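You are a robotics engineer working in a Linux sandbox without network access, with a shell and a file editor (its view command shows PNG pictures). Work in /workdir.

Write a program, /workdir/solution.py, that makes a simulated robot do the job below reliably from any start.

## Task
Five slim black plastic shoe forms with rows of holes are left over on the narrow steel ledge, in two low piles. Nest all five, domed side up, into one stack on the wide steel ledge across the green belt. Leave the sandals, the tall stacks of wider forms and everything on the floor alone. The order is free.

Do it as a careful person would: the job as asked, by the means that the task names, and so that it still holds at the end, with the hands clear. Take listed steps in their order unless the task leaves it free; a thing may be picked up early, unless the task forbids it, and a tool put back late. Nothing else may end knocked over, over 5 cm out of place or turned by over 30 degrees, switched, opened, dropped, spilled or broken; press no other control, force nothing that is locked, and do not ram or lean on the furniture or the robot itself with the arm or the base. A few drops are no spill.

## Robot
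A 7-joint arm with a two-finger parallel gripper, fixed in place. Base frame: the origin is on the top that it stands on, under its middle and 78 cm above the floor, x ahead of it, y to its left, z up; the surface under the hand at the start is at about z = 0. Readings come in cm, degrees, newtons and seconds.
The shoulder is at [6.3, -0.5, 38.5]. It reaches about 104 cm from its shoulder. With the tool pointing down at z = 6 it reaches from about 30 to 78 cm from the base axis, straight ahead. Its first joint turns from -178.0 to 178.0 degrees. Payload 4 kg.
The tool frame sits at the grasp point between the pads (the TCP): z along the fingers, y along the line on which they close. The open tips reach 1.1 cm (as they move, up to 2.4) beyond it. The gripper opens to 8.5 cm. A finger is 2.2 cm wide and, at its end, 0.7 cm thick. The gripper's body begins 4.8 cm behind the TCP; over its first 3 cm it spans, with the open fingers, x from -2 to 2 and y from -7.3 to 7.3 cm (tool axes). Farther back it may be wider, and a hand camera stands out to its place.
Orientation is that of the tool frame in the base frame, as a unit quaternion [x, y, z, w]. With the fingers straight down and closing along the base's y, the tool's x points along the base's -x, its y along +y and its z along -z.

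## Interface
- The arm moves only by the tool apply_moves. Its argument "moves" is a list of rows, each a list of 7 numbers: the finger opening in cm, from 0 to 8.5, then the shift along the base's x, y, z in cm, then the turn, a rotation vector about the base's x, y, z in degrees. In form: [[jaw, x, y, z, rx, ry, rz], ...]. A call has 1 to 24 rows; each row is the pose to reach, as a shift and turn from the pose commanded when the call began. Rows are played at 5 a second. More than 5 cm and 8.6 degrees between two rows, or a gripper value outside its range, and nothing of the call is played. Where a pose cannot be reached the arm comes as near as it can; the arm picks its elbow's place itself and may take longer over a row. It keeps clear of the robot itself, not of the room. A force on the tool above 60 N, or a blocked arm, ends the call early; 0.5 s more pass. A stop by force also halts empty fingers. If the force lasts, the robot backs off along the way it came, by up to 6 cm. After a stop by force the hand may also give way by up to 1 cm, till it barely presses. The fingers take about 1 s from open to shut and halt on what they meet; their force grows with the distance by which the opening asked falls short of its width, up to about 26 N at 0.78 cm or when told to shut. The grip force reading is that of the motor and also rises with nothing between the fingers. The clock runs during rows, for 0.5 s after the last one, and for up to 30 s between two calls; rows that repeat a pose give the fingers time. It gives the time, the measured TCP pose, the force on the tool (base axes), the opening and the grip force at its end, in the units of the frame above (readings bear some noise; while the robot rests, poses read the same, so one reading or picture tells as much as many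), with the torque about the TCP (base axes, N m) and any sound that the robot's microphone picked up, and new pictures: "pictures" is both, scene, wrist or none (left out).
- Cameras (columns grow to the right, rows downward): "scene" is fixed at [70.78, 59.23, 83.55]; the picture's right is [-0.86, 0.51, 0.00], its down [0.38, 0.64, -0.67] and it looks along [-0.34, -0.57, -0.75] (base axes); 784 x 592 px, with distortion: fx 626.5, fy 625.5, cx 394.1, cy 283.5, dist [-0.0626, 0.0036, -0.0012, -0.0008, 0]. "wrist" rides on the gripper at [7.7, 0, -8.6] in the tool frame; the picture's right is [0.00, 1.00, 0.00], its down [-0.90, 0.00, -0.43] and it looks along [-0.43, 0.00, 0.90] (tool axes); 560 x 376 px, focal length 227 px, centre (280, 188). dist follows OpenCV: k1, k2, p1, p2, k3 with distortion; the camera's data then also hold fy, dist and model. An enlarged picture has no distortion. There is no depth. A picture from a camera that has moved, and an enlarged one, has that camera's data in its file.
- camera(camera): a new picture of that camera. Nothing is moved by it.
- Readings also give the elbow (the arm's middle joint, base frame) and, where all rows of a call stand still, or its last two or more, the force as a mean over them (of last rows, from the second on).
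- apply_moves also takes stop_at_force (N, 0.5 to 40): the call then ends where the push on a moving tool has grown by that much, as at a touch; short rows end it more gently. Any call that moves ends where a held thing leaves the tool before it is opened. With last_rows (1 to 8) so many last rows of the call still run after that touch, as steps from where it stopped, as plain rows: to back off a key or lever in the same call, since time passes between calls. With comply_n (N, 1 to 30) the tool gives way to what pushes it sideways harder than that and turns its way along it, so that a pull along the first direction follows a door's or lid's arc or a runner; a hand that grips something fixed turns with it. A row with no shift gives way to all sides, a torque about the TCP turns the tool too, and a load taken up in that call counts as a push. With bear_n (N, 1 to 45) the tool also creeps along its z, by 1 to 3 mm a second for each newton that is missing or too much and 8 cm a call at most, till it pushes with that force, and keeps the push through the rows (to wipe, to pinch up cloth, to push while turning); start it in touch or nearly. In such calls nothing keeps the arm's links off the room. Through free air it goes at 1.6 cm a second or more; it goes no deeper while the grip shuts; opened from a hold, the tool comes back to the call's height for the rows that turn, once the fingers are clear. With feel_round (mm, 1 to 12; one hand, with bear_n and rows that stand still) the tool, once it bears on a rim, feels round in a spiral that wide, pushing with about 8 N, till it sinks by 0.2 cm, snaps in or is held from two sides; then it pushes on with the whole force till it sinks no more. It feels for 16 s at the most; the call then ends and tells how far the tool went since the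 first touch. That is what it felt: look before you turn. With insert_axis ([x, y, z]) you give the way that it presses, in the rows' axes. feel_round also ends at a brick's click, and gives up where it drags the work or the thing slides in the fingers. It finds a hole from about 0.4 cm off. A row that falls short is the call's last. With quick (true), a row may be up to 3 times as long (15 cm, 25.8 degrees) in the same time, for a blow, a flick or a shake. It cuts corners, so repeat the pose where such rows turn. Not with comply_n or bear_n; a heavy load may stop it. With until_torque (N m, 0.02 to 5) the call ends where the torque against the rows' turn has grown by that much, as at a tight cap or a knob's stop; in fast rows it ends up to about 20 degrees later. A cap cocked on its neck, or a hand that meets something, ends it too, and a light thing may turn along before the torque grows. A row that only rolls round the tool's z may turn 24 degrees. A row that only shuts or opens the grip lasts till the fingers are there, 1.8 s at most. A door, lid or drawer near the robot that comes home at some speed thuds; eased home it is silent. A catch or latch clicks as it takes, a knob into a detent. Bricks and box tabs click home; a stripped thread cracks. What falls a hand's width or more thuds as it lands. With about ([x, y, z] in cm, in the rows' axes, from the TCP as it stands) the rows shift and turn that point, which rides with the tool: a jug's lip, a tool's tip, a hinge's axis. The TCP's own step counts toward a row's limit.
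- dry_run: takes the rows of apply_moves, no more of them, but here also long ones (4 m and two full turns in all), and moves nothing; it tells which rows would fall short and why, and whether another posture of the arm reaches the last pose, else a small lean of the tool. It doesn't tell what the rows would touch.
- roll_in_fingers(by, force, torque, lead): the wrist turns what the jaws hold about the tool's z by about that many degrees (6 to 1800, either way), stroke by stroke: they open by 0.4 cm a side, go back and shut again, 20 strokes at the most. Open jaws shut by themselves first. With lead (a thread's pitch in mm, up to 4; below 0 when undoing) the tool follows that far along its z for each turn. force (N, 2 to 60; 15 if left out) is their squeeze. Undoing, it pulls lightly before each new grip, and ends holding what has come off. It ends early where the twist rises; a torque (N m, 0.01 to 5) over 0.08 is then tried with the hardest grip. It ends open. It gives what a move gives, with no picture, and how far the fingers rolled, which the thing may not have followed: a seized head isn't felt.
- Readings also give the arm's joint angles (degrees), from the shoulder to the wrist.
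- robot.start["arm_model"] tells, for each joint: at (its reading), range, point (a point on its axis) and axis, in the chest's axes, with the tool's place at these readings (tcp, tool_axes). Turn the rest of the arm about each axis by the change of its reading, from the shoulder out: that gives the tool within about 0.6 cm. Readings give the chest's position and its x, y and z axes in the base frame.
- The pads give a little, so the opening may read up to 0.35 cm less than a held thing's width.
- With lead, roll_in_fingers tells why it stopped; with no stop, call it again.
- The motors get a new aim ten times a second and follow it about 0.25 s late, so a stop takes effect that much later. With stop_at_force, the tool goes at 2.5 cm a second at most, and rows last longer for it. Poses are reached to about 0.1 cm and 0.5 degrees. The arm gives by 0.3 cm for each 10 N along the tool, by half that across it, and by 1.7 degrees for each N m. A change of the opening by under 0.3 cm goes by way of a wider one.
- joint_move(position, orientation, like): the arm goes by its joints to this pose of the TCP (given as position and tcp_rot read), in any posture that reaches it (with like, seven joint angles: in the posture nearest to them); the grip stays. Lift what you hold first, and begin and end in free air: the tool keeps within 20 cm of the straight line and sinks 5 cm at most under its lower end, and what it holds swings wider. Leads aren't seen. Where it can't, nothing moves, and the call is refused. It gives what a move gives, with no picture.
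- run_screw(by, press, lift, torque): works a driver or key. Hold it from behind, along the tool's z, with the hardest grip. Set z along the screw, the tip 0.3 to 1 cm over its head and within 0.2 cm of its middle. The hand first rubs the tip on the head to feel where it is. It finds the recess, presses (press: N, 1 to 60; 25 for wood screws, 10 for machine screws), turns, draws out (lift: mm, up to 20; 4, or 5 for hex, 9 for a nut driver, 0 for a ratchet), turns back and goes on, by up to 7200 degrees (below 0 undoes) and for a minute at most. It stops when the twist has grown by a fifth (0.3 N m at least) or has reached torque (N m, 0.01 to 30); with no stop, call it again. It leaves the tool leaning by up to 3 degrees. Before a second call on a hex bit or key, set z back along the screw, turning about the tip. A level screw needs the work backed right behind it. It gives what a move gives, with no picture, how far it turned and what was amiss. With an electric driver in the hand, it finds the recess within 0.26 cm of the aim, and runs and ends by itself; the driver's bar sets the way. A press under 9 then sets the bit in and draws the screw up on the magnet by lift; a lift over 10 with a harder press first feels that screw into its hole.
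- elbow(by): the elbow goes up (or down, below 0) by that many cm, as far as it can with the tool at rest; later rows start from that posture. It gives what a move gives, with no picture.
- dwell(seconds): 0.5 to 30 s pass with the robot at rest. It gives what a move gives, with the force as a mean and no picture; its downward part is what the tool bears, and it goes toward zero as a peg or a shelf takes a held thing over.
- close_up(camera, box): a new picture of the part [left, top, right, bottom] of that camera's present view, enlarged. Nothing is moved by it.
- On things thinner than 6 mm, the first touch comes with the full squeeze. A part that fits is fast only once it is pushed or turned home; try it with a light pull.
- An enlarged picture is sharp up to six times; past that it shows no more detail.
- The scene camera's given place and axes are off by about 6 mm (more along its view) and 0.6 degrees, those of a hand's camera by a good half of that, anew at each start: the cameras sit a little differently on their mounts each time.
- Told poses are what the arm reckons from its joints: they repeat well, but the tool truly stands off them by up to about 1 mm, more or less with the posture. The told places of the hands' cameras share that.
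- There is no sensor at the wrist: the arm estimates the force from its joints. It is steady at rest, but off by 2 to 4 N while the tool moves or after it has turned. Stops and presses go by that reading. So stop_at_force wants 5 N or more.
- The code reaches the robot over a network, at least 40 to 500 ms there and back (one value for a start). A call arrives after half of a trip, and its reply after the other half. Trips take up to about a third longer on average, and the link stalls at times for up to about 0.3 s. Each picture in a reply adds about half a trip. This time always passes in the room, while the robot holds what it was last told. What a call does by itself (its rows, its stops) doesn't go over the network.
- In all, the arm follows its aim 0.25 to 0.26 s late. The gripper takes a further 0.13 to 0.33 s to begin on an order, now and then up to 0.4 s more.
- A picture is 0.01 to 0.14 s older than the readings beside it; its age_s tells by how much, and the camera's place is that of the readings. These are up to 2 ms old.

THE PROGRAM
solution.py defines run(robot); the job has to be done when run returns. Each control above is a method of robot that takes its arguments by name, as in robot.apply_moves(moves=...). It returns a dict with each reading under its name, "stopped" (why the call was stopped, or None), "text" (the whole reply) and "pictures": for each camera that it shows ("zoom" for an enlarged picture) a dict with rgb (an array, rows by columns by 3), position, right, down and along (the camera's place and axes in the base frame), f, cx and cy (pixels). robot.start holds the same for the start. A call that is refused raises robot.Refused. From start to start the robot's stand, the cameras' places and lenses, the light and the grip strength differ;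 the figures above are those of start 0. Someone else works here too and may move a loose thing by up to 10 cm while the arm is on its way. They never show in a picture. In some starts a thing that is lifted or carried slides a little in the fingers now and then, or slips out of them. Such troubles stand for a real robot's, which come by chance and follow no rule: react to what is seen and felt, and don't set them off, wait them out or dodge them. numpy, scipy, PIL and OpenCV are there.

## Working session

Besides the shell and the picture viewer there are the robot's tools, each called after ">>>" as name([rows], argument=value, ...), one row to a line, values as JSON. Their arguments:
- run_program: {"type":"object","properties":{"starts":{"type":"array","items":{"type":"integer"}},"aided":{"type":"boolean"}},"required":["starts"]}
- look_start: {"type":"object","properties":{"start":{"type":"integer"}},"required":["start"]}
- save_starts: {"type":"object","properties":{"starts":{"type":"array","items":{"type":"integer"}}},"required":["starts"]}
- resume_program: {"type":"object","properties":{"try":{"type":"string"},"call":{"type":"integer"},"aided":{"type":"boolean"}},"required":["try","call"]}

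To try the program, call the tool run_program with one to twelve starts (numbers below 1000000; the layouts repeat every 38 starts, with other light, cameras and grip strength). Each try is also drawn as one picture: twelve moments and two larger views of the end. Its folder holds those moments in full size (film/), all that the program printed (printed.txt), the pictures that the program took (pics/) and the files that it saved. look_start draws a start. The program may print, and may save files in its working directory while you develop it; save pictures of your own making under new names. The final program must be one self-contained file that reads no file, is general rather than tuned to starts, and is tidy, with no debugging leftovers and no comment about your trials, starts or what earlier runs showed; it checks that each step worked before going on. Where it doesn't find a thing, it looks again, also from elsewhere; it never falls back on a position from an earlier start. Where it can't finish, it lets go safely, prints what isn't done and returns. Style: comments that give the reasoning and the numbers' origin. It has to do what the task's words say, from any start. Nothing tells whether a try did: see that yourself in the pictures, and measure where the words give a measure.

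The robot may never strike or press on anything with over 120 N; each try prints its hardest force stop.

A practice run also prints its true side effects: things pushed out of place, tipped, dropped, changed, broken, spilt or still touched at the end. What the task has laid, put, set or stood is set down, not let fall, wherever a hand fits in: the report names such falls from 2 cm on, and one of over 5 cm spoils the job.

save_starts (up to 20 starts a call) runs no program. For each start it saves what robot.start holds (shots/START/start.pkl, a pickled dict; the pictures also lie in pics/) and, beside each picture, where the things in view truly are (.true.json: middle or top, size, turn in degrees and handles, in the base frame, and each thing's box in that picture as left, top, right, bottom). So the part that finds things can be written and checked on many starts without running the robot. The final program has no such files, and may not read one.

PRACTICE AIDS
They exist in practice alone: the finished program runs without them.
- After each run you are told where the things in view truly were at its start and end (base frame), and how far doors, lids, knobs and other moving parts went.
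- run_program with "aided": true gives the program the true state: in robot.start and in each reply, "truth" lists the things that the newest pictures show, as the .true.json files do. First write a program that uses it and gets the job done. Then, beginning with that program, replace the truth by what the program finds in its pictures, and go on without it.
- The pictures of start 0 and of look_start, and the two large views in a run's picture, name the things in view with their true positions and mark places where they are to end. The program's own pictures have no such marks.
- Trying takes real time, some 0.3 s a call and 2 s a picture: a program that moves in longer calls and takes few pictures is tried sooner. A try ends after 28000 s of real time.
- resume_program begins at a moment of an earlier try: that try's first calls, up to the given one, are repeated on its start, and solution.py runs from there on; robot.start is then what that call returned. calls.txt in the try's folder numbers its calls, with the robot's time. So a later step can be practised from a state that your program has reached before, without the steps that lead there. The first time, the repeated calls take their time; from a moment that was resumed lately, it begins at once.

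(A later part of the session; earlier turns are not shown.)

```bash
cd /workdir/dev; sed -n 1,330p parts/p5.py
```

```text
# ---------------------------------------------------------------- the job

# The grip, in the form's frame: at its widest part, with the finger tips just under its rim.
# Lower forms stay behind then, and the pads press on the rim, not on the sloping wall.
GRIP = np.array([0, -1.8, 1.3])
RIM_WIDTH = 7.4
ASTRIDE = 2.5               # at this opening the finger tips sit on both sides of a dome's ridge
WEDGED = 5.4                # and at this one halfway down its walls
STAND_OFF = 9.5             # this far back from a grip, the open tips are higher than a sandal
# The azimuths of a first look over the bench, and those of a second one from between them.
SWEEPS = np.linspace(50, -50, 5), np.linspace(-37.5, 37.5, 4)


# A form that lies on its back has its rim's middle 3.4 cm up.
ON_BACK = Pile(3.4 * UP, rotation([-RIDGE_SLOPE, 0, 0]) @ rotation([0, 180, 0]))
TOE = 7.8                   # from the grip to the tip of the toe
# To turn a form over, the hand leans first with the camera under it, which leaves that 2 cm
# over the bench, and then the other way. That is 105 degrees; the form's tipping point is at 96.
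LEANS = 45, -60


def stand_in(form):
    """The upright form that would stand where one lies on its back."""
    axes = form.axes @ ON_BACK.axes.T
    return Pile(form.place - axes @ ON_BACK.place, axes)


def finger_tips(opening):
    """The tips' inner corners in the tool frame; they reach 1.1 cm when open and 2.4 cm when shut."""
    return np.array(tool_box((-1.1, 1.1), (-opening / 2, opening / 2), (2.4 - 1.3 * (opening / OPEN) ** 2,)))


def grip_pose(pile):
    """The tool pose that takes a pile's top form: the fingers close across it, and come from
    as nearly above as the arm's reach allows. None if that would be over 35 degrees off."""
    # On a form that lies on its back there is room to take the rim deeper between the pads.
    place = pile.place + pile.axes @ (GRIP * [1, 1, 0] if pile.on_back else GRIP + pile.rise * UP)
    upright = (stand_in(pile) if pile.on_back else pile).axes
    roll = np.degrees(np.arcsin(upright[2, 0].clip(-1, 1)))
    if abs(roll) > 60:
        return None
    # The hand follows a form's roll by 20 degrees at most, or its wide side would meet the bench.
    upright = rotation((roll - np.clip(roll, -20, 20)) * np.r_[unit(bearing(upright[:, 0]) + 90), 0]) @ upright
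    choices = upright @ hand(90) @ rotation(np.arange(-70, 71)[:, None] * [0, 1, 0])
    for axes in sorted(choices[choices[:, 2, 2] < -np.cos(np.radians(35))], key=lambda axes: axes[2, 2]):
        raised = place - UP * min((place + finger_tips(RIM_WIDTH) @ axes.T)[:, 2].min(), 0)
        if in_reach(raised, axes) and in_reach(raised - STAND_OFF * axes[:, 2], axes):
            return raised, axes
    return None


def dome_pose(pile):
    """The tool pose with the finger tips on the middle of a pile's dome."""
    top = np.r_[pile.middle[:2], pile.points()[:, 2].max() - 1.1]      # the ridge is that much lower than at the rear
    return leaned(top, top + finger_tips(ASTRIDE)[0, 2] * UP, hand(pile.heading))


def pose_with(held, form):
    """The tool pose that puts a held form (given in the tool frame) at a pose."""
    axes = form.axes @ held.axes.T
    return form.place - axes @ held.place, axes


class Job:
    def __init__(self, robot):
        self.arm = Arm(robot)
        self.mount, self.calibrated = np.zeros(6), False
        self.piles = []         # all forms that are known and not in the hand
        self.bench = None
        self.given_up = []      # places of forms that the hand can't get at
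        self.doubts = 0         # how often in a row a picture spoke against nesting

    # ------------------------------------------------------------ what is where

    def swap(self, old, new):
        self.piles = self.besides(old) + ([new] if new else [])
        return new

    def besides(self, pile):
        return [other for other in self.piles if other is not pile]

    @property
    def stack(self):
        return max(filter(self.bench.suits_stack, self.piles), default=None,
                   key=lambda pile: (pile.count, self.bench.wide[cell_of(pile.place)]))

    @property
    def done(self):
        return len(self.piles) == 1 and not self.missing and self.bench.wide[cell_of(self.piles[0].points())].min() > 0

    @property
    def missing(self):
        return FORMS - sum(pile.count for pile in self.piles)

    @property
    def tidy(self):
        return all(pile.stands for pile in self.piles)

    @property
    def rim_held(self):
        # A form that has slid down is held by its narrower dome; the pads give by up to 0.35 cm.
        return self.arm.holding and self.arm.width > RIM_WIDTH - 0.5

    def grippable(self, pile):
        """Whether the open hand reaches a pile and fits round it. One that lies askew is higher than its neighbours."""
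        room = self.bench.room(self.besides(pile) if pile.stands else [])
        return room[cell_of(pile.middle)] >= OPEN_RADIUS and grip_pose(pile) is not None

    def in_hand(self, held):
        return Pile(self.arm.place + self.arm.axes @ held.place, self.arm.axes @ held.axes)

    # ------------------------------------------------------------ looking

    def look(self, place, axes):
        self.arm.travel(place, axes, picture=True)
        return View(self.arm.reply, self.mount)

    def look_at(self, target, distance, side=180, slant=10):
        """Look at a place with the camera that far from it and slanting by that much, toward
        the bearing that is side degrees round from the outward one."""
        target = np.r_[target[:2], 2.0]
        heading = azimuth(target) + side
        axes = hand(heading, (slant - CAMERA_TILT) * unit(heading))
        sight = np.r_[np.sin(np.radians(slant)) * unit(heading), -np.cos(np.radians(slant))]
        place, axes = leaned(target, target - distance * sight - axes @ CAMERA, axes)
        place[2] = max(place[2], HIGH - 2)
        return self.look(*leaned(place, place, axes))

    def look_round(self, target):
        """Three views of a place: slanting from its right, from above, and slanting from its left."""
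        return [self.look_at(target, 32, side, slant) for side, slant in ((90, 40), (180, 10), (270, 40))]

    def sweep(self, azimuths):
        """Views from high up, in turn from nearer and from farther out."""
        rings = ((50, 15), (66, 25))
        return [self.look(np.r_[AXIS + radius * unit(angle), 48], hand(angle + 180, lean * unit(angle)))
                for k, angle in enumerate(azimuths) for radius, lean in [rings[k % 2]]]

    def survey(self):
        """Map the bench, find the piles, and choose the stack's place."""
        side = np.sign(azimuth(self.arm.place)) or 1
        views = self.sweep(side * SWEEPS[0])
        self.bench = Bench(views)
        region = self.bench.ground & (self.bench.narrow > -3)
        found = find_piles(views, region, [])
        if len(found) < 2:
            views += self.sweep(side * SWEEPS[1])
            found = find_piles(views, region, [])
        # The second round is for what was unclear before the camera was calibrated.
        for pile in found * 2:
            if not (self.tidy and any(apart(pile.place, other.place) < 5 for other in self.piles)):
                self.sort_out(pile.place)
        if not self.piles:
            raise Unfinished("no slim form is seen on the narrow ledge")
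        for view in views:
            view.set_mount(self.mount)
        self.bench.update(views, self.piles)

    def calibrate(self, views, pile):
        """One pile seen from three sides tells how the camera sits on its mount."""
        mount = np.zeros(6)
        pile = count_by_sight(views, fit(views, count_by_sight(views, pile), UNCOUNTED, mount=mount))
        pile = fit(views, pile, STANDING, mount=mount, reach=0.6)
        # All three views have to agree, or the pile was hidden or moved between them.
        if support(pile, views=3) > NEAT:
            self.mount, self.calibrated = mount, True
        for view in views:
            view.set_mount(self.mount)

    def sort_out(self, place):
        """Find out anew what lies round a place."""
        views = self.look_round(place)
        old = [pile for pile in self.piles if apart(pile.place, place) < 14]
        self.piles = [pile for pile in self.piles if pile not in old]
        region = (np.linalg.norm(CELLS[..., :2] - place[:2], axis=-1) < 18) & self.bench.ground
        # The newest picture comes first, in case something was moved meanwhile.
        guesses = find_piles(views[::-1], region, self.piles) + old
        for guess in guesses:
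            if not self.calibrated:
                self.calibrate(views, guess)
            pile = count_by_sight(views, Pile.standing(guess.middle, guess.heading))
            if support(pile) > NEAT and all(apart(pile.place, other.place) > 5 for other in self.piles):
                self.piles.append(pile)
        spots = [guess.middle * [1, 1, 0] for guess in guesses if all(apart(guess.place, pile.place) > 2 for pile in self.piles)]
        for spot in spots + sorted(dark_spots(views[1], region), key=lambda spot: apart(spot, place))[:4]:
            if self.missing > 0:
                self.piles += explain(views, spot, self.piles)

    def account_for_all(self):
        """The forms don't add up. Count the piles by touch, then look over the bench from two sets
        of places, and at last closely at each dark thing near where the hand was at work."""
        last, spots = self.arm.place, []
        for pile in list(self.piles):
            if pile in self.piles and not self.count_by_touch(pile):
                self.sort_out(pile.place)
        open_ground = self.bench.ground & (distance_to(self.bench.sandals) > 1) & (distance_to(self.bench.busy) > 2)
        for azimuths in SWEEPS:
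            if self.missing > 0:
                views = self.sweep(azimuths)
                spots += [spot for view in views for spot in dark_spots(view, open_ground) if apart(spot, last) < 30]
                for pile in find_piles(views, self.bench.ground, self.piles):
                    self.sort_out(pile.place)
        tried = []
        for spot in sorted(spots, key=lambda spot: apart(spot, last)):
            if self.missing > 0 and all(apart(spot, other) > 10 for other in tried):
                tried.append(spot)
                self.sort_out(spot)

    def close_look(self, pile, freedom):
        """Look at a pile from just over it, till it is where the hand expects it.
        Returns it as seen, or None if it isn't there."""
        others = self.besides(pile)
        for _ in range(4):
            place, axes = dome_pose(pile)
            view = self.look(place - 5 * axes[:, 2], axes)
            seen = fit([view], pile, STANDING, others)
            if support(seen) < SURE:
                seen = find_standing(view, pile.place, 12, pile.count, freedom)
                if support(seen) < SURE or any(apart(seen.place, other.place) < 5 for other in others):
                    return None
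            if self.swap(pile, seen).offset_from(pile) < 0.7:
                return seen
            pile = seen
        return None

    # ------------------------------------------------------------ handling

    def touch(self, pile, opening=ASTRIDE):
        """Rest the finger tips astride a pile's dome. Returns the pile with the rise that their
        height tells, or None if they meet nothing."""
        arm = self.arm
        place, axes = dome_pose(pile)
        arm.fingers(opening)
        arm.move([(place + (FORMS * PITCH - pile.rise) * UP, axes)])
        if not arm.feel(place - ((place + finger_tips(opening) @ axes.T)[:, 2].min() - 0.4) * UP):
            return None
        x, y, z = ((arm.place + finger_tips(opening) @ arm.axes.T - pile.place) @ pile.axes).T
        return Pile(pile.place, pile.axes, (z - dome_height(x, y)).min())

    def lift_off(self):
        """Take the hand up and away from what it touches, and only then open it wide."""
        arm = self.arm
        arm.move([(arm.place - 5 * arm.axes[:, 2], arm.axes)])
        arm.fingers(OPEN)

    def count_by_touch(self, pile):
        """A pile's height tells its count more surely than any picture. Returns it counted and
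        seen once more, or None."""
        pile = self.close_look(pile, UNCOUNTED)
        if pile is None:
            return None
        felt = self.touch(pile)
        self.lift_off()
        if felt is None or felt.count > FORMS:
            return None
        return self.close_look(self.swap(pile, pile.with_count(felt.count)), STANDING)

    def slide(self, pile, shift):
        """Slide a pile over the bench by its dome, which takes less room and reach than a grip.
        Wedged between the tips it follows every way; where that doesn't fit, they press on its ridge."""
        arm = self.arm
        for opening in (WEDGED, ASTRIDE):
            felt = self.touch(pile, opening)
            if felt and (opening == ASTRIDE or arm.place[2] < dome_pose(pile)[0][2] - 0.7):
                arm.rise(-0.25)     # the arm gives by 0.3 cm for each 10 N
                end, axes = dome_pose(pile.shifted(shift))
                arm.move([(end + arm.place - dome_pose(pile)[0], axes)], step=0.7, stop_at_force=20)
                break
            arm.rise(3)
        self.lift_off()

    def bring_out(self, pile):
        """Slide a pile that is hemmed in, or lies too far out for its heading, to where it can be gripped."""
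        upright = Pile.standing(pile.middle, pile.heading, pile.count)
        for shift in self.bench.ways_out(upright, self.besides(pile)):
            # With 2 cm of reach to spare, since it won't follow the fingers exactly.
            if grip_pose(upright.shifted(shift + np.r_[2 * unit(azimuth(pile.place + shift)), 0])):
                self.slide(pile, shift)
                return self.sort_out(pile.place + shift / 2)
        raise Unfinished("a form lies where the hand can't grip it")

    def pick(self, pile):
        """Grip a pile's top form. Returns its pose in the tool frame, or None."""
        arm = self.arm
        place, axes = grip_pose(pile)
        arm.travel(place - STAND_OFF * axes[:, 2], axes)
        # Beside a form that lies askew the tips may come to rest on the one below, and grip it higher up.
        slack = 0.5 if pile.stands else 1.6
        if arm.feel(place, step=0.5):
            if np.linalg.norm(arm.place - place) > slack:
                return None
            arm.rise(0.35)      # open tips reach 0.35 cm less far than gripping ones
        elif pile.count == 1 and pile.stands:
            arm.feel(place - 1.4 * UP, step=0.15)       # the belt lies lower than the ledges
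            arm.rise(0.35)
        arm.fingers(SHUT)
        if not -slack < arm.width - RIM_WIDTH < 0.4:
            arm.fingers(OPEN)
            return None
        self.swap(pile, pile.with_count(pile.count - 1) if pile.count > 1 else None)
        offset = arm.axes.T @ (pile.place + pile.rise * pile.axes[:, 2] - arm.place)
        return Pile(offset * [1, 0, 1], arm.axes.T @ pile.axes)     # the fingers centre it

    def carry(self, held, goal):
        """Carry the held form to over a goal. On the way its toe points at the arm, so that it
        can be gripped again wherever it may come to lie."""
        arm, start = self.arm, self.in_hand(held)
        way = self.bench.route(start.place, goal.place, self.piles)
        first = arm.reply["joint angles"][6]
        first += wrap(start.heading - azimuth(start.place) - 180 - first)
        last = wrap(goal.heading - azimuth(goal.place) - 180)
        run = np.linspace(0, 1, len(way))
        turning = min(25 / len(way), 0.5)       # each of the two turns takes 25 cm of the way
        sides = first * (1 - run / turning).clip(0) + last * (1 - (1 - run) / turning).clip(0)
        poses = [(arm.place + UP * max(way[0, 2] - start.points()[:, 2].min(), 0), arm.axes)]
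        for k in [*range(2, len(way) - 1, 2), len(way) - 1]:
            form = Pile.standing(way[k], azimuth(way[k]) + 180 + sides[k]).shifted(way[k, 2] * UP)
            place, axes = leaned(form.place, *pose_with(held, form))
            lowest = (place + held.points() @ axes.T)[:, 2].min()
            poses.append((place + UP * (way[k, 2] - lowest), axes))
        return arm.move(poses, step=3)

    def turn_over(self, held):
        """Carry a form that is held on its back to a bare place. There grip it anew from behind, swing
        it over its toe, and lay it down on its rim: with the toe on the bench it pivots between the pads."""
        arm = self.arm
        goal = self.bench.turning_place(arm.place, self.piles)
        ahead = goal.axes[:, 1]

        def leaning(angle, grip):
```

```bash
cd /workdir/dev; sed -n 331,800p parts/p5.py; cat parts/devtail.py; cat build.sh; cat x4.py parts/x4.py 2>/dev/null
```

```text
            # The rim lies near the tips, so that the form's rear passes the gripper's body.
            axes = hand(goal.heading, angle * ahead[:2])
            return grip - 0.5 * axes[:, 2], axes

        if not (self.carry(stand_in(held), goal) and self.lower()):
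            return
        form = self.in_hand(held)
        grip = form.place + form.axes @ (GRIP * [1, 1, 0])
        arm.fingers(OPEN)
        if not arm.move([leaning(LEANS[0], grip)], stop_at_force=2 * TOUCH):
            return
        arm.fingers(SHUT)
        grip = grip * [1, 1, 0] + (TOE + 1.5) * UP
        if not (self.rim_held and arm.move([leaning(lean, grip) for lean in LEANS])):
            return
        arm.raise_elbow()
        if self.lower():
            grip = arm.place + 0.5 * arm.axes[:, 2]
            toe = grip * [1, 1, 0] - np.sqrt(max(TOE ** 2 - grip[2] ** 2, 0)) * ahead
            arc = [toe + np.sqrt(TOE ** 2 - z ** 2) * ahead + z * UP for z in np.linspace(min(grip[2], TOE), 2, 10)]
            arm.move([leaning(LEANS[1], point) for point in arc], stop_at_force=20)

    def lined_up(self, held, stack):
        """Whether the last picture shows the held form and the stack's toe where they should be."""
        view, expected = View(self.arm.reply, self.mount), self.in_hand(held)
        form = fit([view], expected, HELD, [stack], reach=1.0)
        seen = fit([view], stack, HELD * (STANDING > 0), [expected], reach=1.0)
        fine = (support(form) > 0.7 and form.offset_from(expected) < 0.9
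                and support(seen, least=14) > 0.7 and apart(seen.place, stack.place) < 0.8)
        # After two fresh grips in vain it is the picture that is poor; the result is checked anyway.
        self.doubts = 0 if fine else self.doubts + 1
        return fine or self.doubts > 2

    def nest(self, held, stack):
        """Bring the held form over the stack from its toe, open rear first: that way it passes
        2 cm over its seat and needn't be lifted over the dome. Tells whether it bears on the stack."""
        arm = self.arm

        def over(ahead, height=2):
            return pose_with(held, stack.shifted(stack.axes @ [0, ahead, stack.rise + PITCH + height]))

        # 10 cm ahead the two rims don't overlap yet, and the camera sees both.
        if self.rim_held and arm.move([over(AHEAD), over(10)], step=2, picture=True):
            if self.rim_held and self.lined_up(held, stack):
                # Just past the middle, the inside of its toe guides it down and closes up the play.
                if arm.move([over(-0.3)], step=2):
                    arm.feel(over(-0.3, 0)[0])
                return arm.holding
            arm.move([over(AHEAD)], step=2)
        return False

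    def lower(self):
        """Lower the held form till it bears on something. Tells whether it is still held."""
        self.arm.feel(self.arm.place * [1, 1, 0])
        return self.arm.holding

    def let_go(self):
        """Set down whatever is still held, and clear the hand without sweeping anything aside."""
        arm = self.arm
        if arm.holding:
            self.lower()
        arm.fingers(min(arm.width + 1.5, OPEN))
        self.lift_off()

    def fetch(self, pile, goal):
        """Get a pile's top form into the hand. Returns its pose there, or None after a step that
        makes the next try more likely to work."""
        # Things may have been moved: see the place where the way crosses the belt, and the pile's.
        way = self.bench.route(pile.place, goal.place, self.besides(pile))
        crossing = way[np.argmax(self.bench.belt[cell_of(way)])]
        views = [self.look_at(place, 45, slant=0) for place in (crossing, pile.place)]
        self.arm.raise_elbow()
        before = pile
        if pile.stands:
            pile = self.count_by_touch(pile)
            if pile is None:
                return self.sort_out(before.place)
        self.bench.update(views, self.piles + [before], slant=0.6)
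        if not self.grippable(pile):
            return self.bring_out(pile)
        held = self.pick(pile)
        if held is None:
            self.lift_off()
            self.sort_out(pile.place)
        return held

    def deliver(self, held, goal, stack):
        """Set the held form down on the stack or, without one, at the goal, and see what came of it."""
        arm = self.arm
        if self.carry(held, goal) and (self.nest(held, stack) if stack else self.lower()):
            arm.fingers(OPEN)
            self.lift_off()
            grown = self.swap(stack, stack.with_count(stack.count + 1) if stack else goal)
            seen = self.count_by_touch(grown)
            if seen and support(seen) > NEAT and seen.count == grown.count and self.calibrated:
                return
        else:
            self.let_go()
        self.sort_out(arm.place)

    def move_one(self, loose):
        """Take one of the loose forms toward the stack: any that lies askew, else the nearest."""
        stack = self.stack
        if stack:
            goal = Pile(stack.place + AHEAD * stack.axes[:, 1], stack.axes)
        else:
            goal = self.bench.bare_place(loose[0].place, [pile for pile in self.piles if pile.count > 1], True)
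        total = self.bench.ways_from(goal.place, self.piles)[0]
        # Sliding a pile out loosens it, so one that is hemmed in counts as 30 cm farther off for each form.
        pile = min(loose, key=lambda pile: (
            pile.stands, total[cell_of(pile.place)] + (0 if self.grippable(pile) else 30 * pile.count)))
        try:
            held = self.fetch(pile, goal)
        except Unfinished as reason:
            print("Left a form where it lies:", reason)
            self.given_up.append(pile.place)
            return self.let_go()
        if held and pile.on_back:
            self.turn_over(held)
            place = self.arm.place
            self.let_go()
            self.sort_out(place)
        elif held:
            # A form that leaned far may lie any way in the fingers, so it is first set down nearby.
            if pile.axes[2, 2] < np.cos(np.radians(20)) or self.bench.room(self.piles)[cell_of(goal.place)] < LOAD_RADIUS:
                goal, stack = self.bench.bare_place(self.arm.place, self.piles + [goal], False), None
            self.deliver(held, goal, stack)

    def work(self):
        self.survey()
        unfound = 0
        for _ in range(12 * FORMS):
            # A form that lies askew hides what is under it, so it is cleared away before any count.
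            if self.missing not in (0, unfound) and self.tidy:
                self.account_for_all()
                unfound = self.missing
            stack = self.stack
            loose = [pile for pile in self.besides(stack) if all(apart(pile.place, place) > 4 for place in self.given_up)]
            if self.done or not loose:
                break
            self.move_one(loose)
        if not self.done:
            raise Unfinished(f"{self.stack.count if self.stack else 0} of {FORMS} forms are nested on the wide ledge, "
                             f"and {max(self.missing, 0)} can't be found")


def run(robot):
    job = Job(robot)
    try:
        job.work()
        print("Done: five forms are nested on the wide ledge.")
    except Unfinished as reason:
        print("Not done:", reason)
    with suppress(Unfinished):
        job.let_go()


# ---- development only
import pickle, traceback, time
_LOG = []; _REC = []
def _slim(r): return [t for t in r.get('truth') or [] if t['name'].startswith('slim')]
def _d(p):
    if isinstance(p, Pile): return 'P(%.1f,%.1f,%.1f h%.0f t%.0f n%.2f s%.2f)' % (*p.place, p.heading, np.degrees(np.arccos(np.clip(p.axes[2,2],-1,1))), p.rise/PITCH+1, support(p) if p.tally is not None else 0)
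    if isinstance(p, (list, tuple)): return '[' + ' '.join(_d(q) for q in p) + ']'
    if isinstance(p, np.ndarray): return str(p.round(1).tolist()) if p.size < 7 else 'arr'
    if isinstance(p, View): return 'view'
    return str(p)
class _Proxy:
    def __init__(s, robot): s.r = robot; s.start = robot.start; s.Refused = robot.Refused; s.n = 0
    def __getattr__(s, name):
        def call(**k):
            r = getattr(s.r, name)(**k); s.n += 1
            q = dict(r); q['pictures'] = {c: dict(p, rgb=cv2.imencode('.png', p['rgb'])[1]) for c, p in (r.get('pictures') or {}).items()}
            _REC.append((name, k, q))
            if 'position' in r:
                _LOG.append('      #%d %s%s t%.1f p%s w%.2f f%s J7 %.0f el%s %s%s %s' % (s.n, name[:5], len(k.get('moves', [])), r['clock'], r['position'], r['gripper_width'], r['contact_force'], r['joint angles'][6], np.round(r['elbow']).tolist(), 'PIC ' if r.get('pictures') else '', (r['stopped'] or '')[:70],
                    ' '.join('(%.1f,%.1f,%.1f y%.0f t%.0f)' % (*t['centre'], t['yaw'], t['tilt']) for t in _slim(r)) if r.get('pictures') else ''))
            return r
        return call
def _trace(name):
    f = getattr(Job, name)
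    def g(self, *a, **k):
        _LOG.append('> %s %s' % (name, _d(a)))
        out = f(self, *a, **k)
        _LOG.append('< %s %s | %s' % (name, _d(out), _d(self.piles)) + (' mount ' + str(self.mount.round(2)) if name == 'calibrate' else ''))
        _COUNT[name] = _COUNT.get(name, 0) + 1
        return out
    setattr(Job, name, g)
_COUNT = {}
for _n in [n for n, f in vars(Job).items() if callable(f) and n not in ('__init__', 'look', 'look_at', 'look_round', 'sweep', 'swap', 'work', 'besides', 'in_hand', 'grippable', 'lower', 'lift_off')]: _trace(_n)
_run = run
def run(robot):
    p = _Proxy(robot)
    try: _run(p)
    except Exception: _LOG.append(traceback.format_exc()); print(traceback.format_exc()[-500:])
    print('calls', p.n, {k: v for k, v in _COUNT.items() if k in ('pick', 'sort_out', 'slide', 'let_go', 'account_for_all')}, 'lost', sum('left the tool' in (r.get('stopped') or '') for _, _, r in _REC))
    open('log.txt', 'w').write('\n'.join(_LOG) + '\n'); pickle.dump(_REC, open('rec.pkl', 'wb')); pickle.dump(robot.start, open('start.pkl', 'wb'))
#!/bin/bash
cd /workdir/dev/parts
cat p1.py p2.py p3.py p4.py p5.py > /workdir/solution.py
[ "$1" = final ] || cat $2 devtail.py >> /workdir/solution.py
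python3 -c "import ast;ast.parse(open('/workdir/solution.py').read())"; wc -l /workdir/solution.py

# dev: drop carried forms on purpose
import zlib
_move = Arm.move; _carry = Job.carry; _S = dict(on=False, n=0, rng=None)
def _carry2(self, held, goal):
    if _S['rng'] is None: _S['rng'] = np.random.default_rng(zlib.crc32(self.arm.robot.start['pictures']['wrist']['rgb'].tobytes()))
    _S['on'] = _S['n'] < 4 and _S['rng'].random() < 0.75 and any(apart(p.place, self.arm.place) < 22 and self.bench.narrow[cell_of(p.place)] > -5 for p in self.piles)
    return _carry(self, held, goal)
def _move2(self, poses, *a, **k):
    if _S['on']:
        _S['on'] = False; _S['n'] += 1; rng = _S['rng']
        _move(self, poses[:rng.integers(2, 7)], *a, **k)
        _move(self, [(self.place + rng.uniform(0, 2) * UP, rotation(rng.normal(0, 9, 3)) @ self.axes)])
        self.fingers(OPEN); _LOG.append('DROPPED'); return False
    return _move(self, poses, *a, **k)
Job.carry = _carry2; Arm.move = _move2
```

View /workdir/start0/pics/000_scene.png

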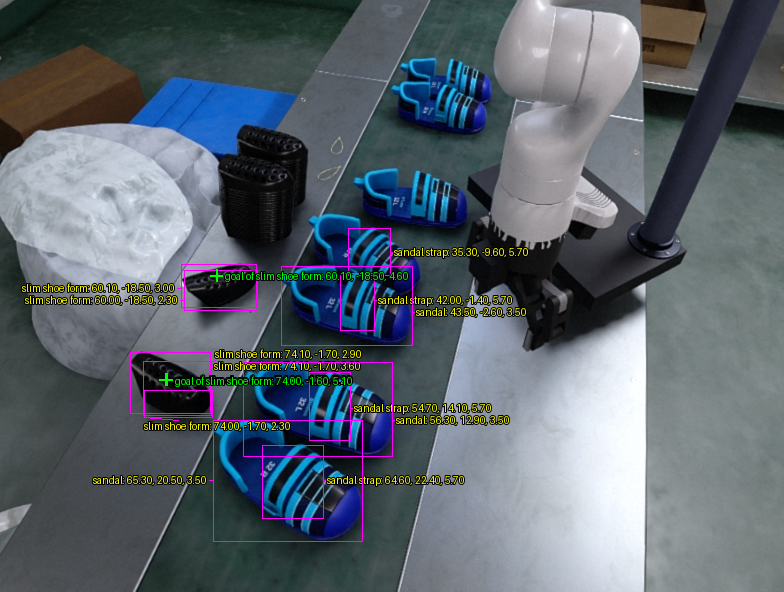

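```bash
cd /workdir; ls runs | tail -12; cat dev/lh.py; cat dev/parts/x3.py; cat dev/parts/x2.py; for r in runs/022_*; do echo $r; cat $r/printed.txt; done
```

```text
019_start38
019_start39
020_start30
021_start40
021_start41
021_start42
022_start43
022_start44
022_start45
022_start46
022_start47
022_start48
"""terse log: actions, and the truth after each sort_out"""
import sys,re
run=sys.argv[1]; a=int(sys.argv[2]) if len(sys.argv)>2 else 0; b=int(sys.argv[3]) if len(sys.argv)>3 else 9999
n=0; T=[]; lastT=None; lastP=None; inso=False
sh=lambda s:re.sub(r' s[\d.]+','',s).replace('.00','').replace(',0.0 h',' h').replace(' t0 ',' ').replace('P(','(')
for l in open(f'/workdir/runs/{run}/log.txt'):
    l=l.rstrip(); m=re.match(r'\s+#(\d+)',l)
    if m: n=int(m.group(1))
    if not a<=n<=b: continue
    if m:
        t=re.findall(r'\([^()]* t-?\d+\)',l)
        if inso and len(t)>=len(T): T=t
        if 'left the' in l or 'blocked' in l or 'its limit' in l or 'short' in l: print('  !',re.sub(r' el\[[^\]]*\]| f\[[^\]]*\]','',l.strip())[:110])
    elif l.startswith('> sort_out'): inso=True; T=[]
    elif l.startswith('< sort_out'):
        inso=False; P=sh(l.split('|')[1]); 
        if (P,T)!=(lastP,lastT): print(n,'SO',P,'' if T==lastT else '\n       true '+' '.join(T).replace(' t0)',')'))
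        lastP,lastT=P,T
    elif re.match(r'> (slide|pick|push|bring_out|turn_over|account)',l): print(n,sh(l)[2:120])
    elif re.match(r'< (pick|nest|lined_up) (None|False)',l): print(n,l.split('|')[0])
    elif l[:1] not in '<>': print(n,l[:150])

def _invert(self):
    """dev: lay a form on its back by the reverse of turn_over"""
    arm = self.arm
    pile = min([p for p in self.piles if p is not self.stack], key=lambda p: (not self.grippable(p), -p.count))
    pile = self.count_by_touch(pile); held = self.pick(pile)
    g = self.bench.turning_place(arm.place, self.piles); ahead = g.axes[:, 1]
    goal = Pile.standing(g.place, g.heading + 180)
    if not (self.carry(held, goal) and self.lower()):
        self.let_go(); self.sort_out(arm.place); return
    grip = arm.place * [1, 1, 0] + 0.3 * UP
    def leaning(angle, grip):
        axes = hand(g.heading, angle * ahead[:2]); return grip - 1.0 * axes[:, 2], axes
    arm.fingers(OPEN); self.lift_off(); arm.travel(grip + 22 * UP, hand(g.heading)); arm.move([leaning(0, grip + 8 * UP), leaning(-62, grip + 8 * UP + 3 * ahead)])
    arm.move([leaning(-62, grip + 1.5 * UP + 3 * ahead)]); arm.feel(leaning(-62, grip + .8 * UP)[0]); arm.fingers(SHUT)
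    print('w', arm.width)
    arm.move([leaning(-62, grip + 9.5 * UP), leaning(50, grip + 9.5 * UP)]); self.lower()
    p = arm.place; self.let_go(); self.sort_out(p); print([_d(p) for p in self.piles])
_work = Job.work
def _survey2(self, f=Job.survey):
    f(self); self.move_one(list(self.piles)); _invert(self)
Job.survey = _survey2

def _survey(self):
    views = self.sweep(SWEEPS[0]); self.bench = Bench(views)
    T = sorted({tuple(t['centre']): t for t in self.arm.reply['truth'] if t['name'].startswith('slim')}.values(), key=lambda t: t['tilt'])
    for t in T:
        if all(apart(t['centre'], p.place) > 5 for p in self.piles): self.sort_out(np.array(t['centre']) * [1, 1, 0])
    for view in views: view.set_mount(self.mount)
    self.bench.update(views, self.piles)
Job.survey = _survey
runs/022_start43
Left a form where it lies: a form lies where the hand can't grip it
Not done: 2 of 5 forms are nested on the wide ledge, and 0 can't be found
calls 206 {'sort_out': 8, 'pick': 7, 'let_go': 7, 'slide': 1} lost 1
runs/022_start44
Left a form where it lies: a form lies where the hand can't grip it
Left a form where it lies: a form lies where the hand can't grip it
Left a form where it lies: a form lies where the hand can't grip it
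Left a form where it lies: a form lies where the hand can't grip it
Not done: 0 of 5 forms are nested on the wide ledge, and 0 can't be found
calls 99 {'sort_out': 4, 'pick': 2, 'let_go': 7} lost 0
runs/022_start45
Done: five forms are nested on the wide ledge.
calls 566 {'sort_out': 20, 'pick': 21, 'let_go': 12, 'slide': 2, 'account_for_all': 1} lost 2
runs/022_start46
Left a form where it lies: a form lies where the hand can't grip it
Left a form where it lies: a form lies where the hand can't grip it
Not done: 2 of 5 forms are nested on the wide ledge, and 1 can't be found
calls 779 {'sort_out': 43, 'pick': 9, 'let_go': 10, 'slide': 20} lost 10
runs/022_start47
Left a form where it lies: a form lies where the hand can't grip it
Left a form where it lies: a form lies where the hand can't grip it
Left a form where it lies: a form lies where the hand can't grip it
Not done: 1 of 5 forms are nested on the wide ledge, and 0 can't be found
calls 157 {'sort_out': 6, 'pick': 4, 'let_go': 7, 'slide': 1} lost 0
runs/022_start48
Not done: the arm didn't get where it was sent
calls 82 {'sort_out': 4, 'pick': 2, 'let_go': 3, 'slide': 1} lost 0
```

```bash
cd /workdir; for s in 43 44 47 48; do echo == $s; python3 dev/lh.py 022_start$s | cut -c1-260; done
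```

```text
== 43
9 SO  [(63.5,-14.8 h-178 n2)] 
       true (77.6,1.8,3.6 y33) (77.6,1.9,2.9 y33) (77.6,1.9,2.3 y33) (63.6,-14.9,3.0 y92) (63.6,-14.9,2.3 y92)
13 SO  [(63.5,-14.8 h-178 n2) (77.5,1.9 h123 n3)] 
22 pick [(77.5,2.0 h123 n3)]
28 DROPPED
34 SO  [(63.5,-14.8 h-178 n2) (77.5,2.0 h123 n2) (78.4,3.8,1.9 h108 t34 n1)] 
       true (79.6,4.1,3.9 y17 t33) (77.6,1.9,2.9 y33) (77.6,1.9,2.3 y33) (63.6,-14.9,3.0 y92) (63.6,-14.9,2.3 y92)
36 bring_out [(78.4,3.8,1.9 h108 t34 n1)]
48 pick [(63.6,-14.9 h-178 n2)]
73 pick [(63.7,-14.9 h-179 n1)]
81 DROPPED
88 SO  [(77.5,2.0 h123 n2) (78.4,3.8,1.9 h108 t34 n1) (43.2,46.3 h-125 n1) (66.1,-14.5 h-171 n1)] 
       true (79.6,4.1,3.9 y17 t33) (77.6,1.9,2.9 y33) (77.6,1.9,2.3 y33) (43.3,46.3,2.3 y145) (66.2,-14.6,2.3 y99)
97 pick [(66.2,-14.5 h-171 n1)]
105 DROPPED
111 SO  [(78.4,3.8,1.9 h108 t34 n1) (43.2,46.3 h-125 n1) (62.7,-7.0 h173 n1) (77.6,1.9 h123 n2)] 
       true (79.6,4.1,3.9 y17 t33) (77.6,1.9,2.9 y33) (77.6,1.9,2.3 y33) (43.3,46.3,2.3 y145) (62.8,-7.1,2.3 y83)
120 pick [(62.7,-7.0 h173 n1)]
128 DROPPED
134 SO  [(78.4,3.8,1.9 h108 t34 n1) (43.2,46.3 h-125 n1) (64.4,-4.6 h168 n1) (77.6,1.9 h123 n2)] 
       true (79.6,4.1,3.9 y17 t33) (77.6,1.9,2.9 y33) (77.6,1.9,2.3 y33) (43.3,46.3,2.3 y145) (64.5,-4.7,2.3 y78)
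143 pick [(64.4,-4.6 h168 n1)]
  ! #149 apply22 t394.2 p[61.04, 3.13, 10.55] w5.03 J7 4 stopped in row 9: the held thing left the tool; the comma
155 SO  [(78.4,3.8,1.9 h108 t34 n1) (43.2,46.3 h-125 n1) (77.6,1.9 h123 n2) (67.2,-2.0 h176 n1)] 
       true (79.6,4.1,3.9 y17 t33) (77.6,1.9,2.9 y33) (77.6,1.9,2.3 y33) (43.3,46.3,2.3 y145) (67.3,-2.0,2.3 y86)
164 bring_out [(67.3,-2.0 h176 n1)]
164 slide [(67.3,-2.0 h176 n1) [-2.0, -3.5, 0.0]]
174 SO  [(78.4,3.8,1.9 h108 t34 n1) (43.2,46.3 h-125 n1) (65.3,-5.8 h-169 n1) (77.6,1.9 h123 n2)] 
       true (79.6,4.1,3.9 y17 t33) (77.6,1.9,2.9 y33) (77.6,1.9,2.3 y33) (43.3,46.3,2.3 y145) (65.4,-5.9,2.3 y101)
183 pick [(65.4,-5.8 h-169 n1)]
== 44
9 SO  [(60.1,-18.4 h-178 n2)] 
       true (74.1,-1.7,3.6 y33) (74.1,-1.7,2.9 y33) (74.0,-1.7,2.3 y33) (60.1,-18.5,3.0 y92) (60.0,-18.5,2.3 y92)
13 SO  [(60.1,-18.4 h-178 n2) (74.1,-1.6 h123 n3)] 
22 pick [(74.0,-1.6 h123 n3)]
28 DROPPED
34 SO  [(60.1,-18.4 h-178 n2) (74.0,-1.6 h123 n2) (73.2,6.0,0.2 h85 t6 n1)] 
       true (73.0,6.0,2.6 y-5 t5) (74.0,-1.7,2.9 y33) (74.0,-1.7,2.3 y33) (60.1,-18.5,3.0 y92) (60.0,-18.5,2.3 y92)
36 bring_out [(73.2,6.0,0.2 h85 t6 n1)]
48 bring_out [(74.0,-1.7 h123 n2)]
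60 pick [(60.1,-18.5 h-178 n2)]
66 DROPPED
72 SO  [(73.2,6.0,0.2 h85 t6 n1) (74.0,-1.7 h123 n2) (60.2,-19.2 h177 n1) (61.2,-8.8 h-106 n1)] 
       true (73.0,6.2,2.5 y-4 t4) (74.0,-1.7,2.9 y33) (74.0,-1.7,2.3 y33) (61.2,-8.8,2.3 y165) (60.2,-19.3,2.3 y87)
81 bring_out [(61.2,-8.8 h-105 n1)]
93 bring_out [(60.2,-19.3 h177 n1)]
== 47
9 SO  [(60.0,-18.5 h-178 n2)] 
       true (74.1,-1.7,3.6 y33) (74.1,-1.7,2.9 y33) (74.0,-1.6,2.3 y33) (60.1,-18.5,3.0 y92) (60.0,-18.5,2.3 y92)
13 SO  [(60.0,-18.5 h-178 n2) (74.0,-1.6 h123 n3)] 
22 pick [(74.0,-1.6 h123 n3)]
28 DROPPED
34 SO  [(60.0,-18.5 h-178 n2) (73.9,-1.7 h123 n2) (81.7,2.2 h64 n1)] 
       true (81.8,2.2,2.3 y-26) (74.0,-1.7,2.9 y33) (74.0,-1.7,2.3 y33) (60.1,-18.5,3.0 y92) (60.0,-18.5,2.3 y92)
44 bring_out [(81.8,2.2 h64 n1)]
44 slide [(81.8,2.2 h64 n1) [0.0, 10.0, 0.0]]
54 SO  [(60.0,-18.5 h-178 n2) (73.9,-1.7 h123 n2) (79.7,11.5 h46 n1)] 
       true (79.8,11.5,2.3 y-44) (74.0,-1.7,2.9 y33) (74.0,-1.7,2.3 y33) (60.1,-18.5,3.0 y92) (60.0,-18.5,2.3 y92)
64 pick [(79.8,11.5 h46 n1)]
92 pick [(73.9,-1.7 h123 n2)]
98 DROPPED
104 SO  [(60.0,-18.5 h-178 n2) (42.3,45.9 h-122 n1) (73.8,-1.9 h121 n1) (74.2,-0.2,1.4 h110 t22 n1)] 
       true (42.4,45.9,2.3 y149) (75.1,0.1,3.6 y20 t23) (73.8,-1.9,2.3 y31) (60.1,-18.5,3.0 y92) (60.0,-18.5,2.3 y92)
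106 bring_out [(74.2,-0.2,1.4 h110 t22 n1)]
118 pick [(60.0,-18.5 h-178 n2)]
124 DROPPED
130 SO  [(42.3,45.9 h-122 n1) (73.8,-1.9 h121 n1) (74.2,-0.2,1.4 h110 t22 n1) (59.9,-11.7 h-170 n1) (60.2,-19.0 h179 n1)] 
       true (42.4,45.9,2.3 y149) (75.1,0.1,3.6 y20 t23) (73.8,-1.9,2.3 y31) (60.0,-11.7,2.3 y100) (60.2,-19.0,2.3 y89)
139 bring_out [(59.9,-11.7 h-170 n1)]
151 bring_out [(60.1,-19.0 h179 n1)]
== 48
8 SO  [(42.6,40.5 h-57 n3)] 
       true (42.6,40.6,3.6 y-147) (42.6,40.6,2.9 y-147) (42.6,40.5,2.3 y-147) (56.6,57.4,3.0 y-88) (56.6,57.4,2.3 y-88)
12 SO  [(42.6,40.5 h-57 n3) (56.6,57.3 h2 n2)] 
22 pick [(42.6,40.4 h-57 n3)]
28 DROPPED
35 SO  [(56.6,57.3 h2 n2) (38.3,29.7 h-70 n1) (42.7,40.6 h-57 n2)] 
       true (38.3,29.7,2.3 y-160) (42.7,40.7,2.9 y-147) (42.7,40.7,2.3 y-147) (56.6,57.4,3.0 y-88) (56.6,57.4,2.3 y-88)
44 bring_out [(38.2,29.6 h-70 n1)]
44 slide [(38.2,29.6 h-70 n1) [-3.1, -11.6, 0.0]]
55 SO  [(56.6,57.3 h2 n2) (42.7,40.6 h-57 n2) (34.0,19.6 h-55 n1)] 
       true (34.0,19.6,2.3 y-145 t3) (42.7,40.7,2.9 y-147) (42.7,40.7,2.3 y-147) (56.6,57.4,3.0 y-88) (56.6,57.4,2.3 y-88)
64 pick [(34.0,19.4 h-56 n1)]
72 DROPPED
```

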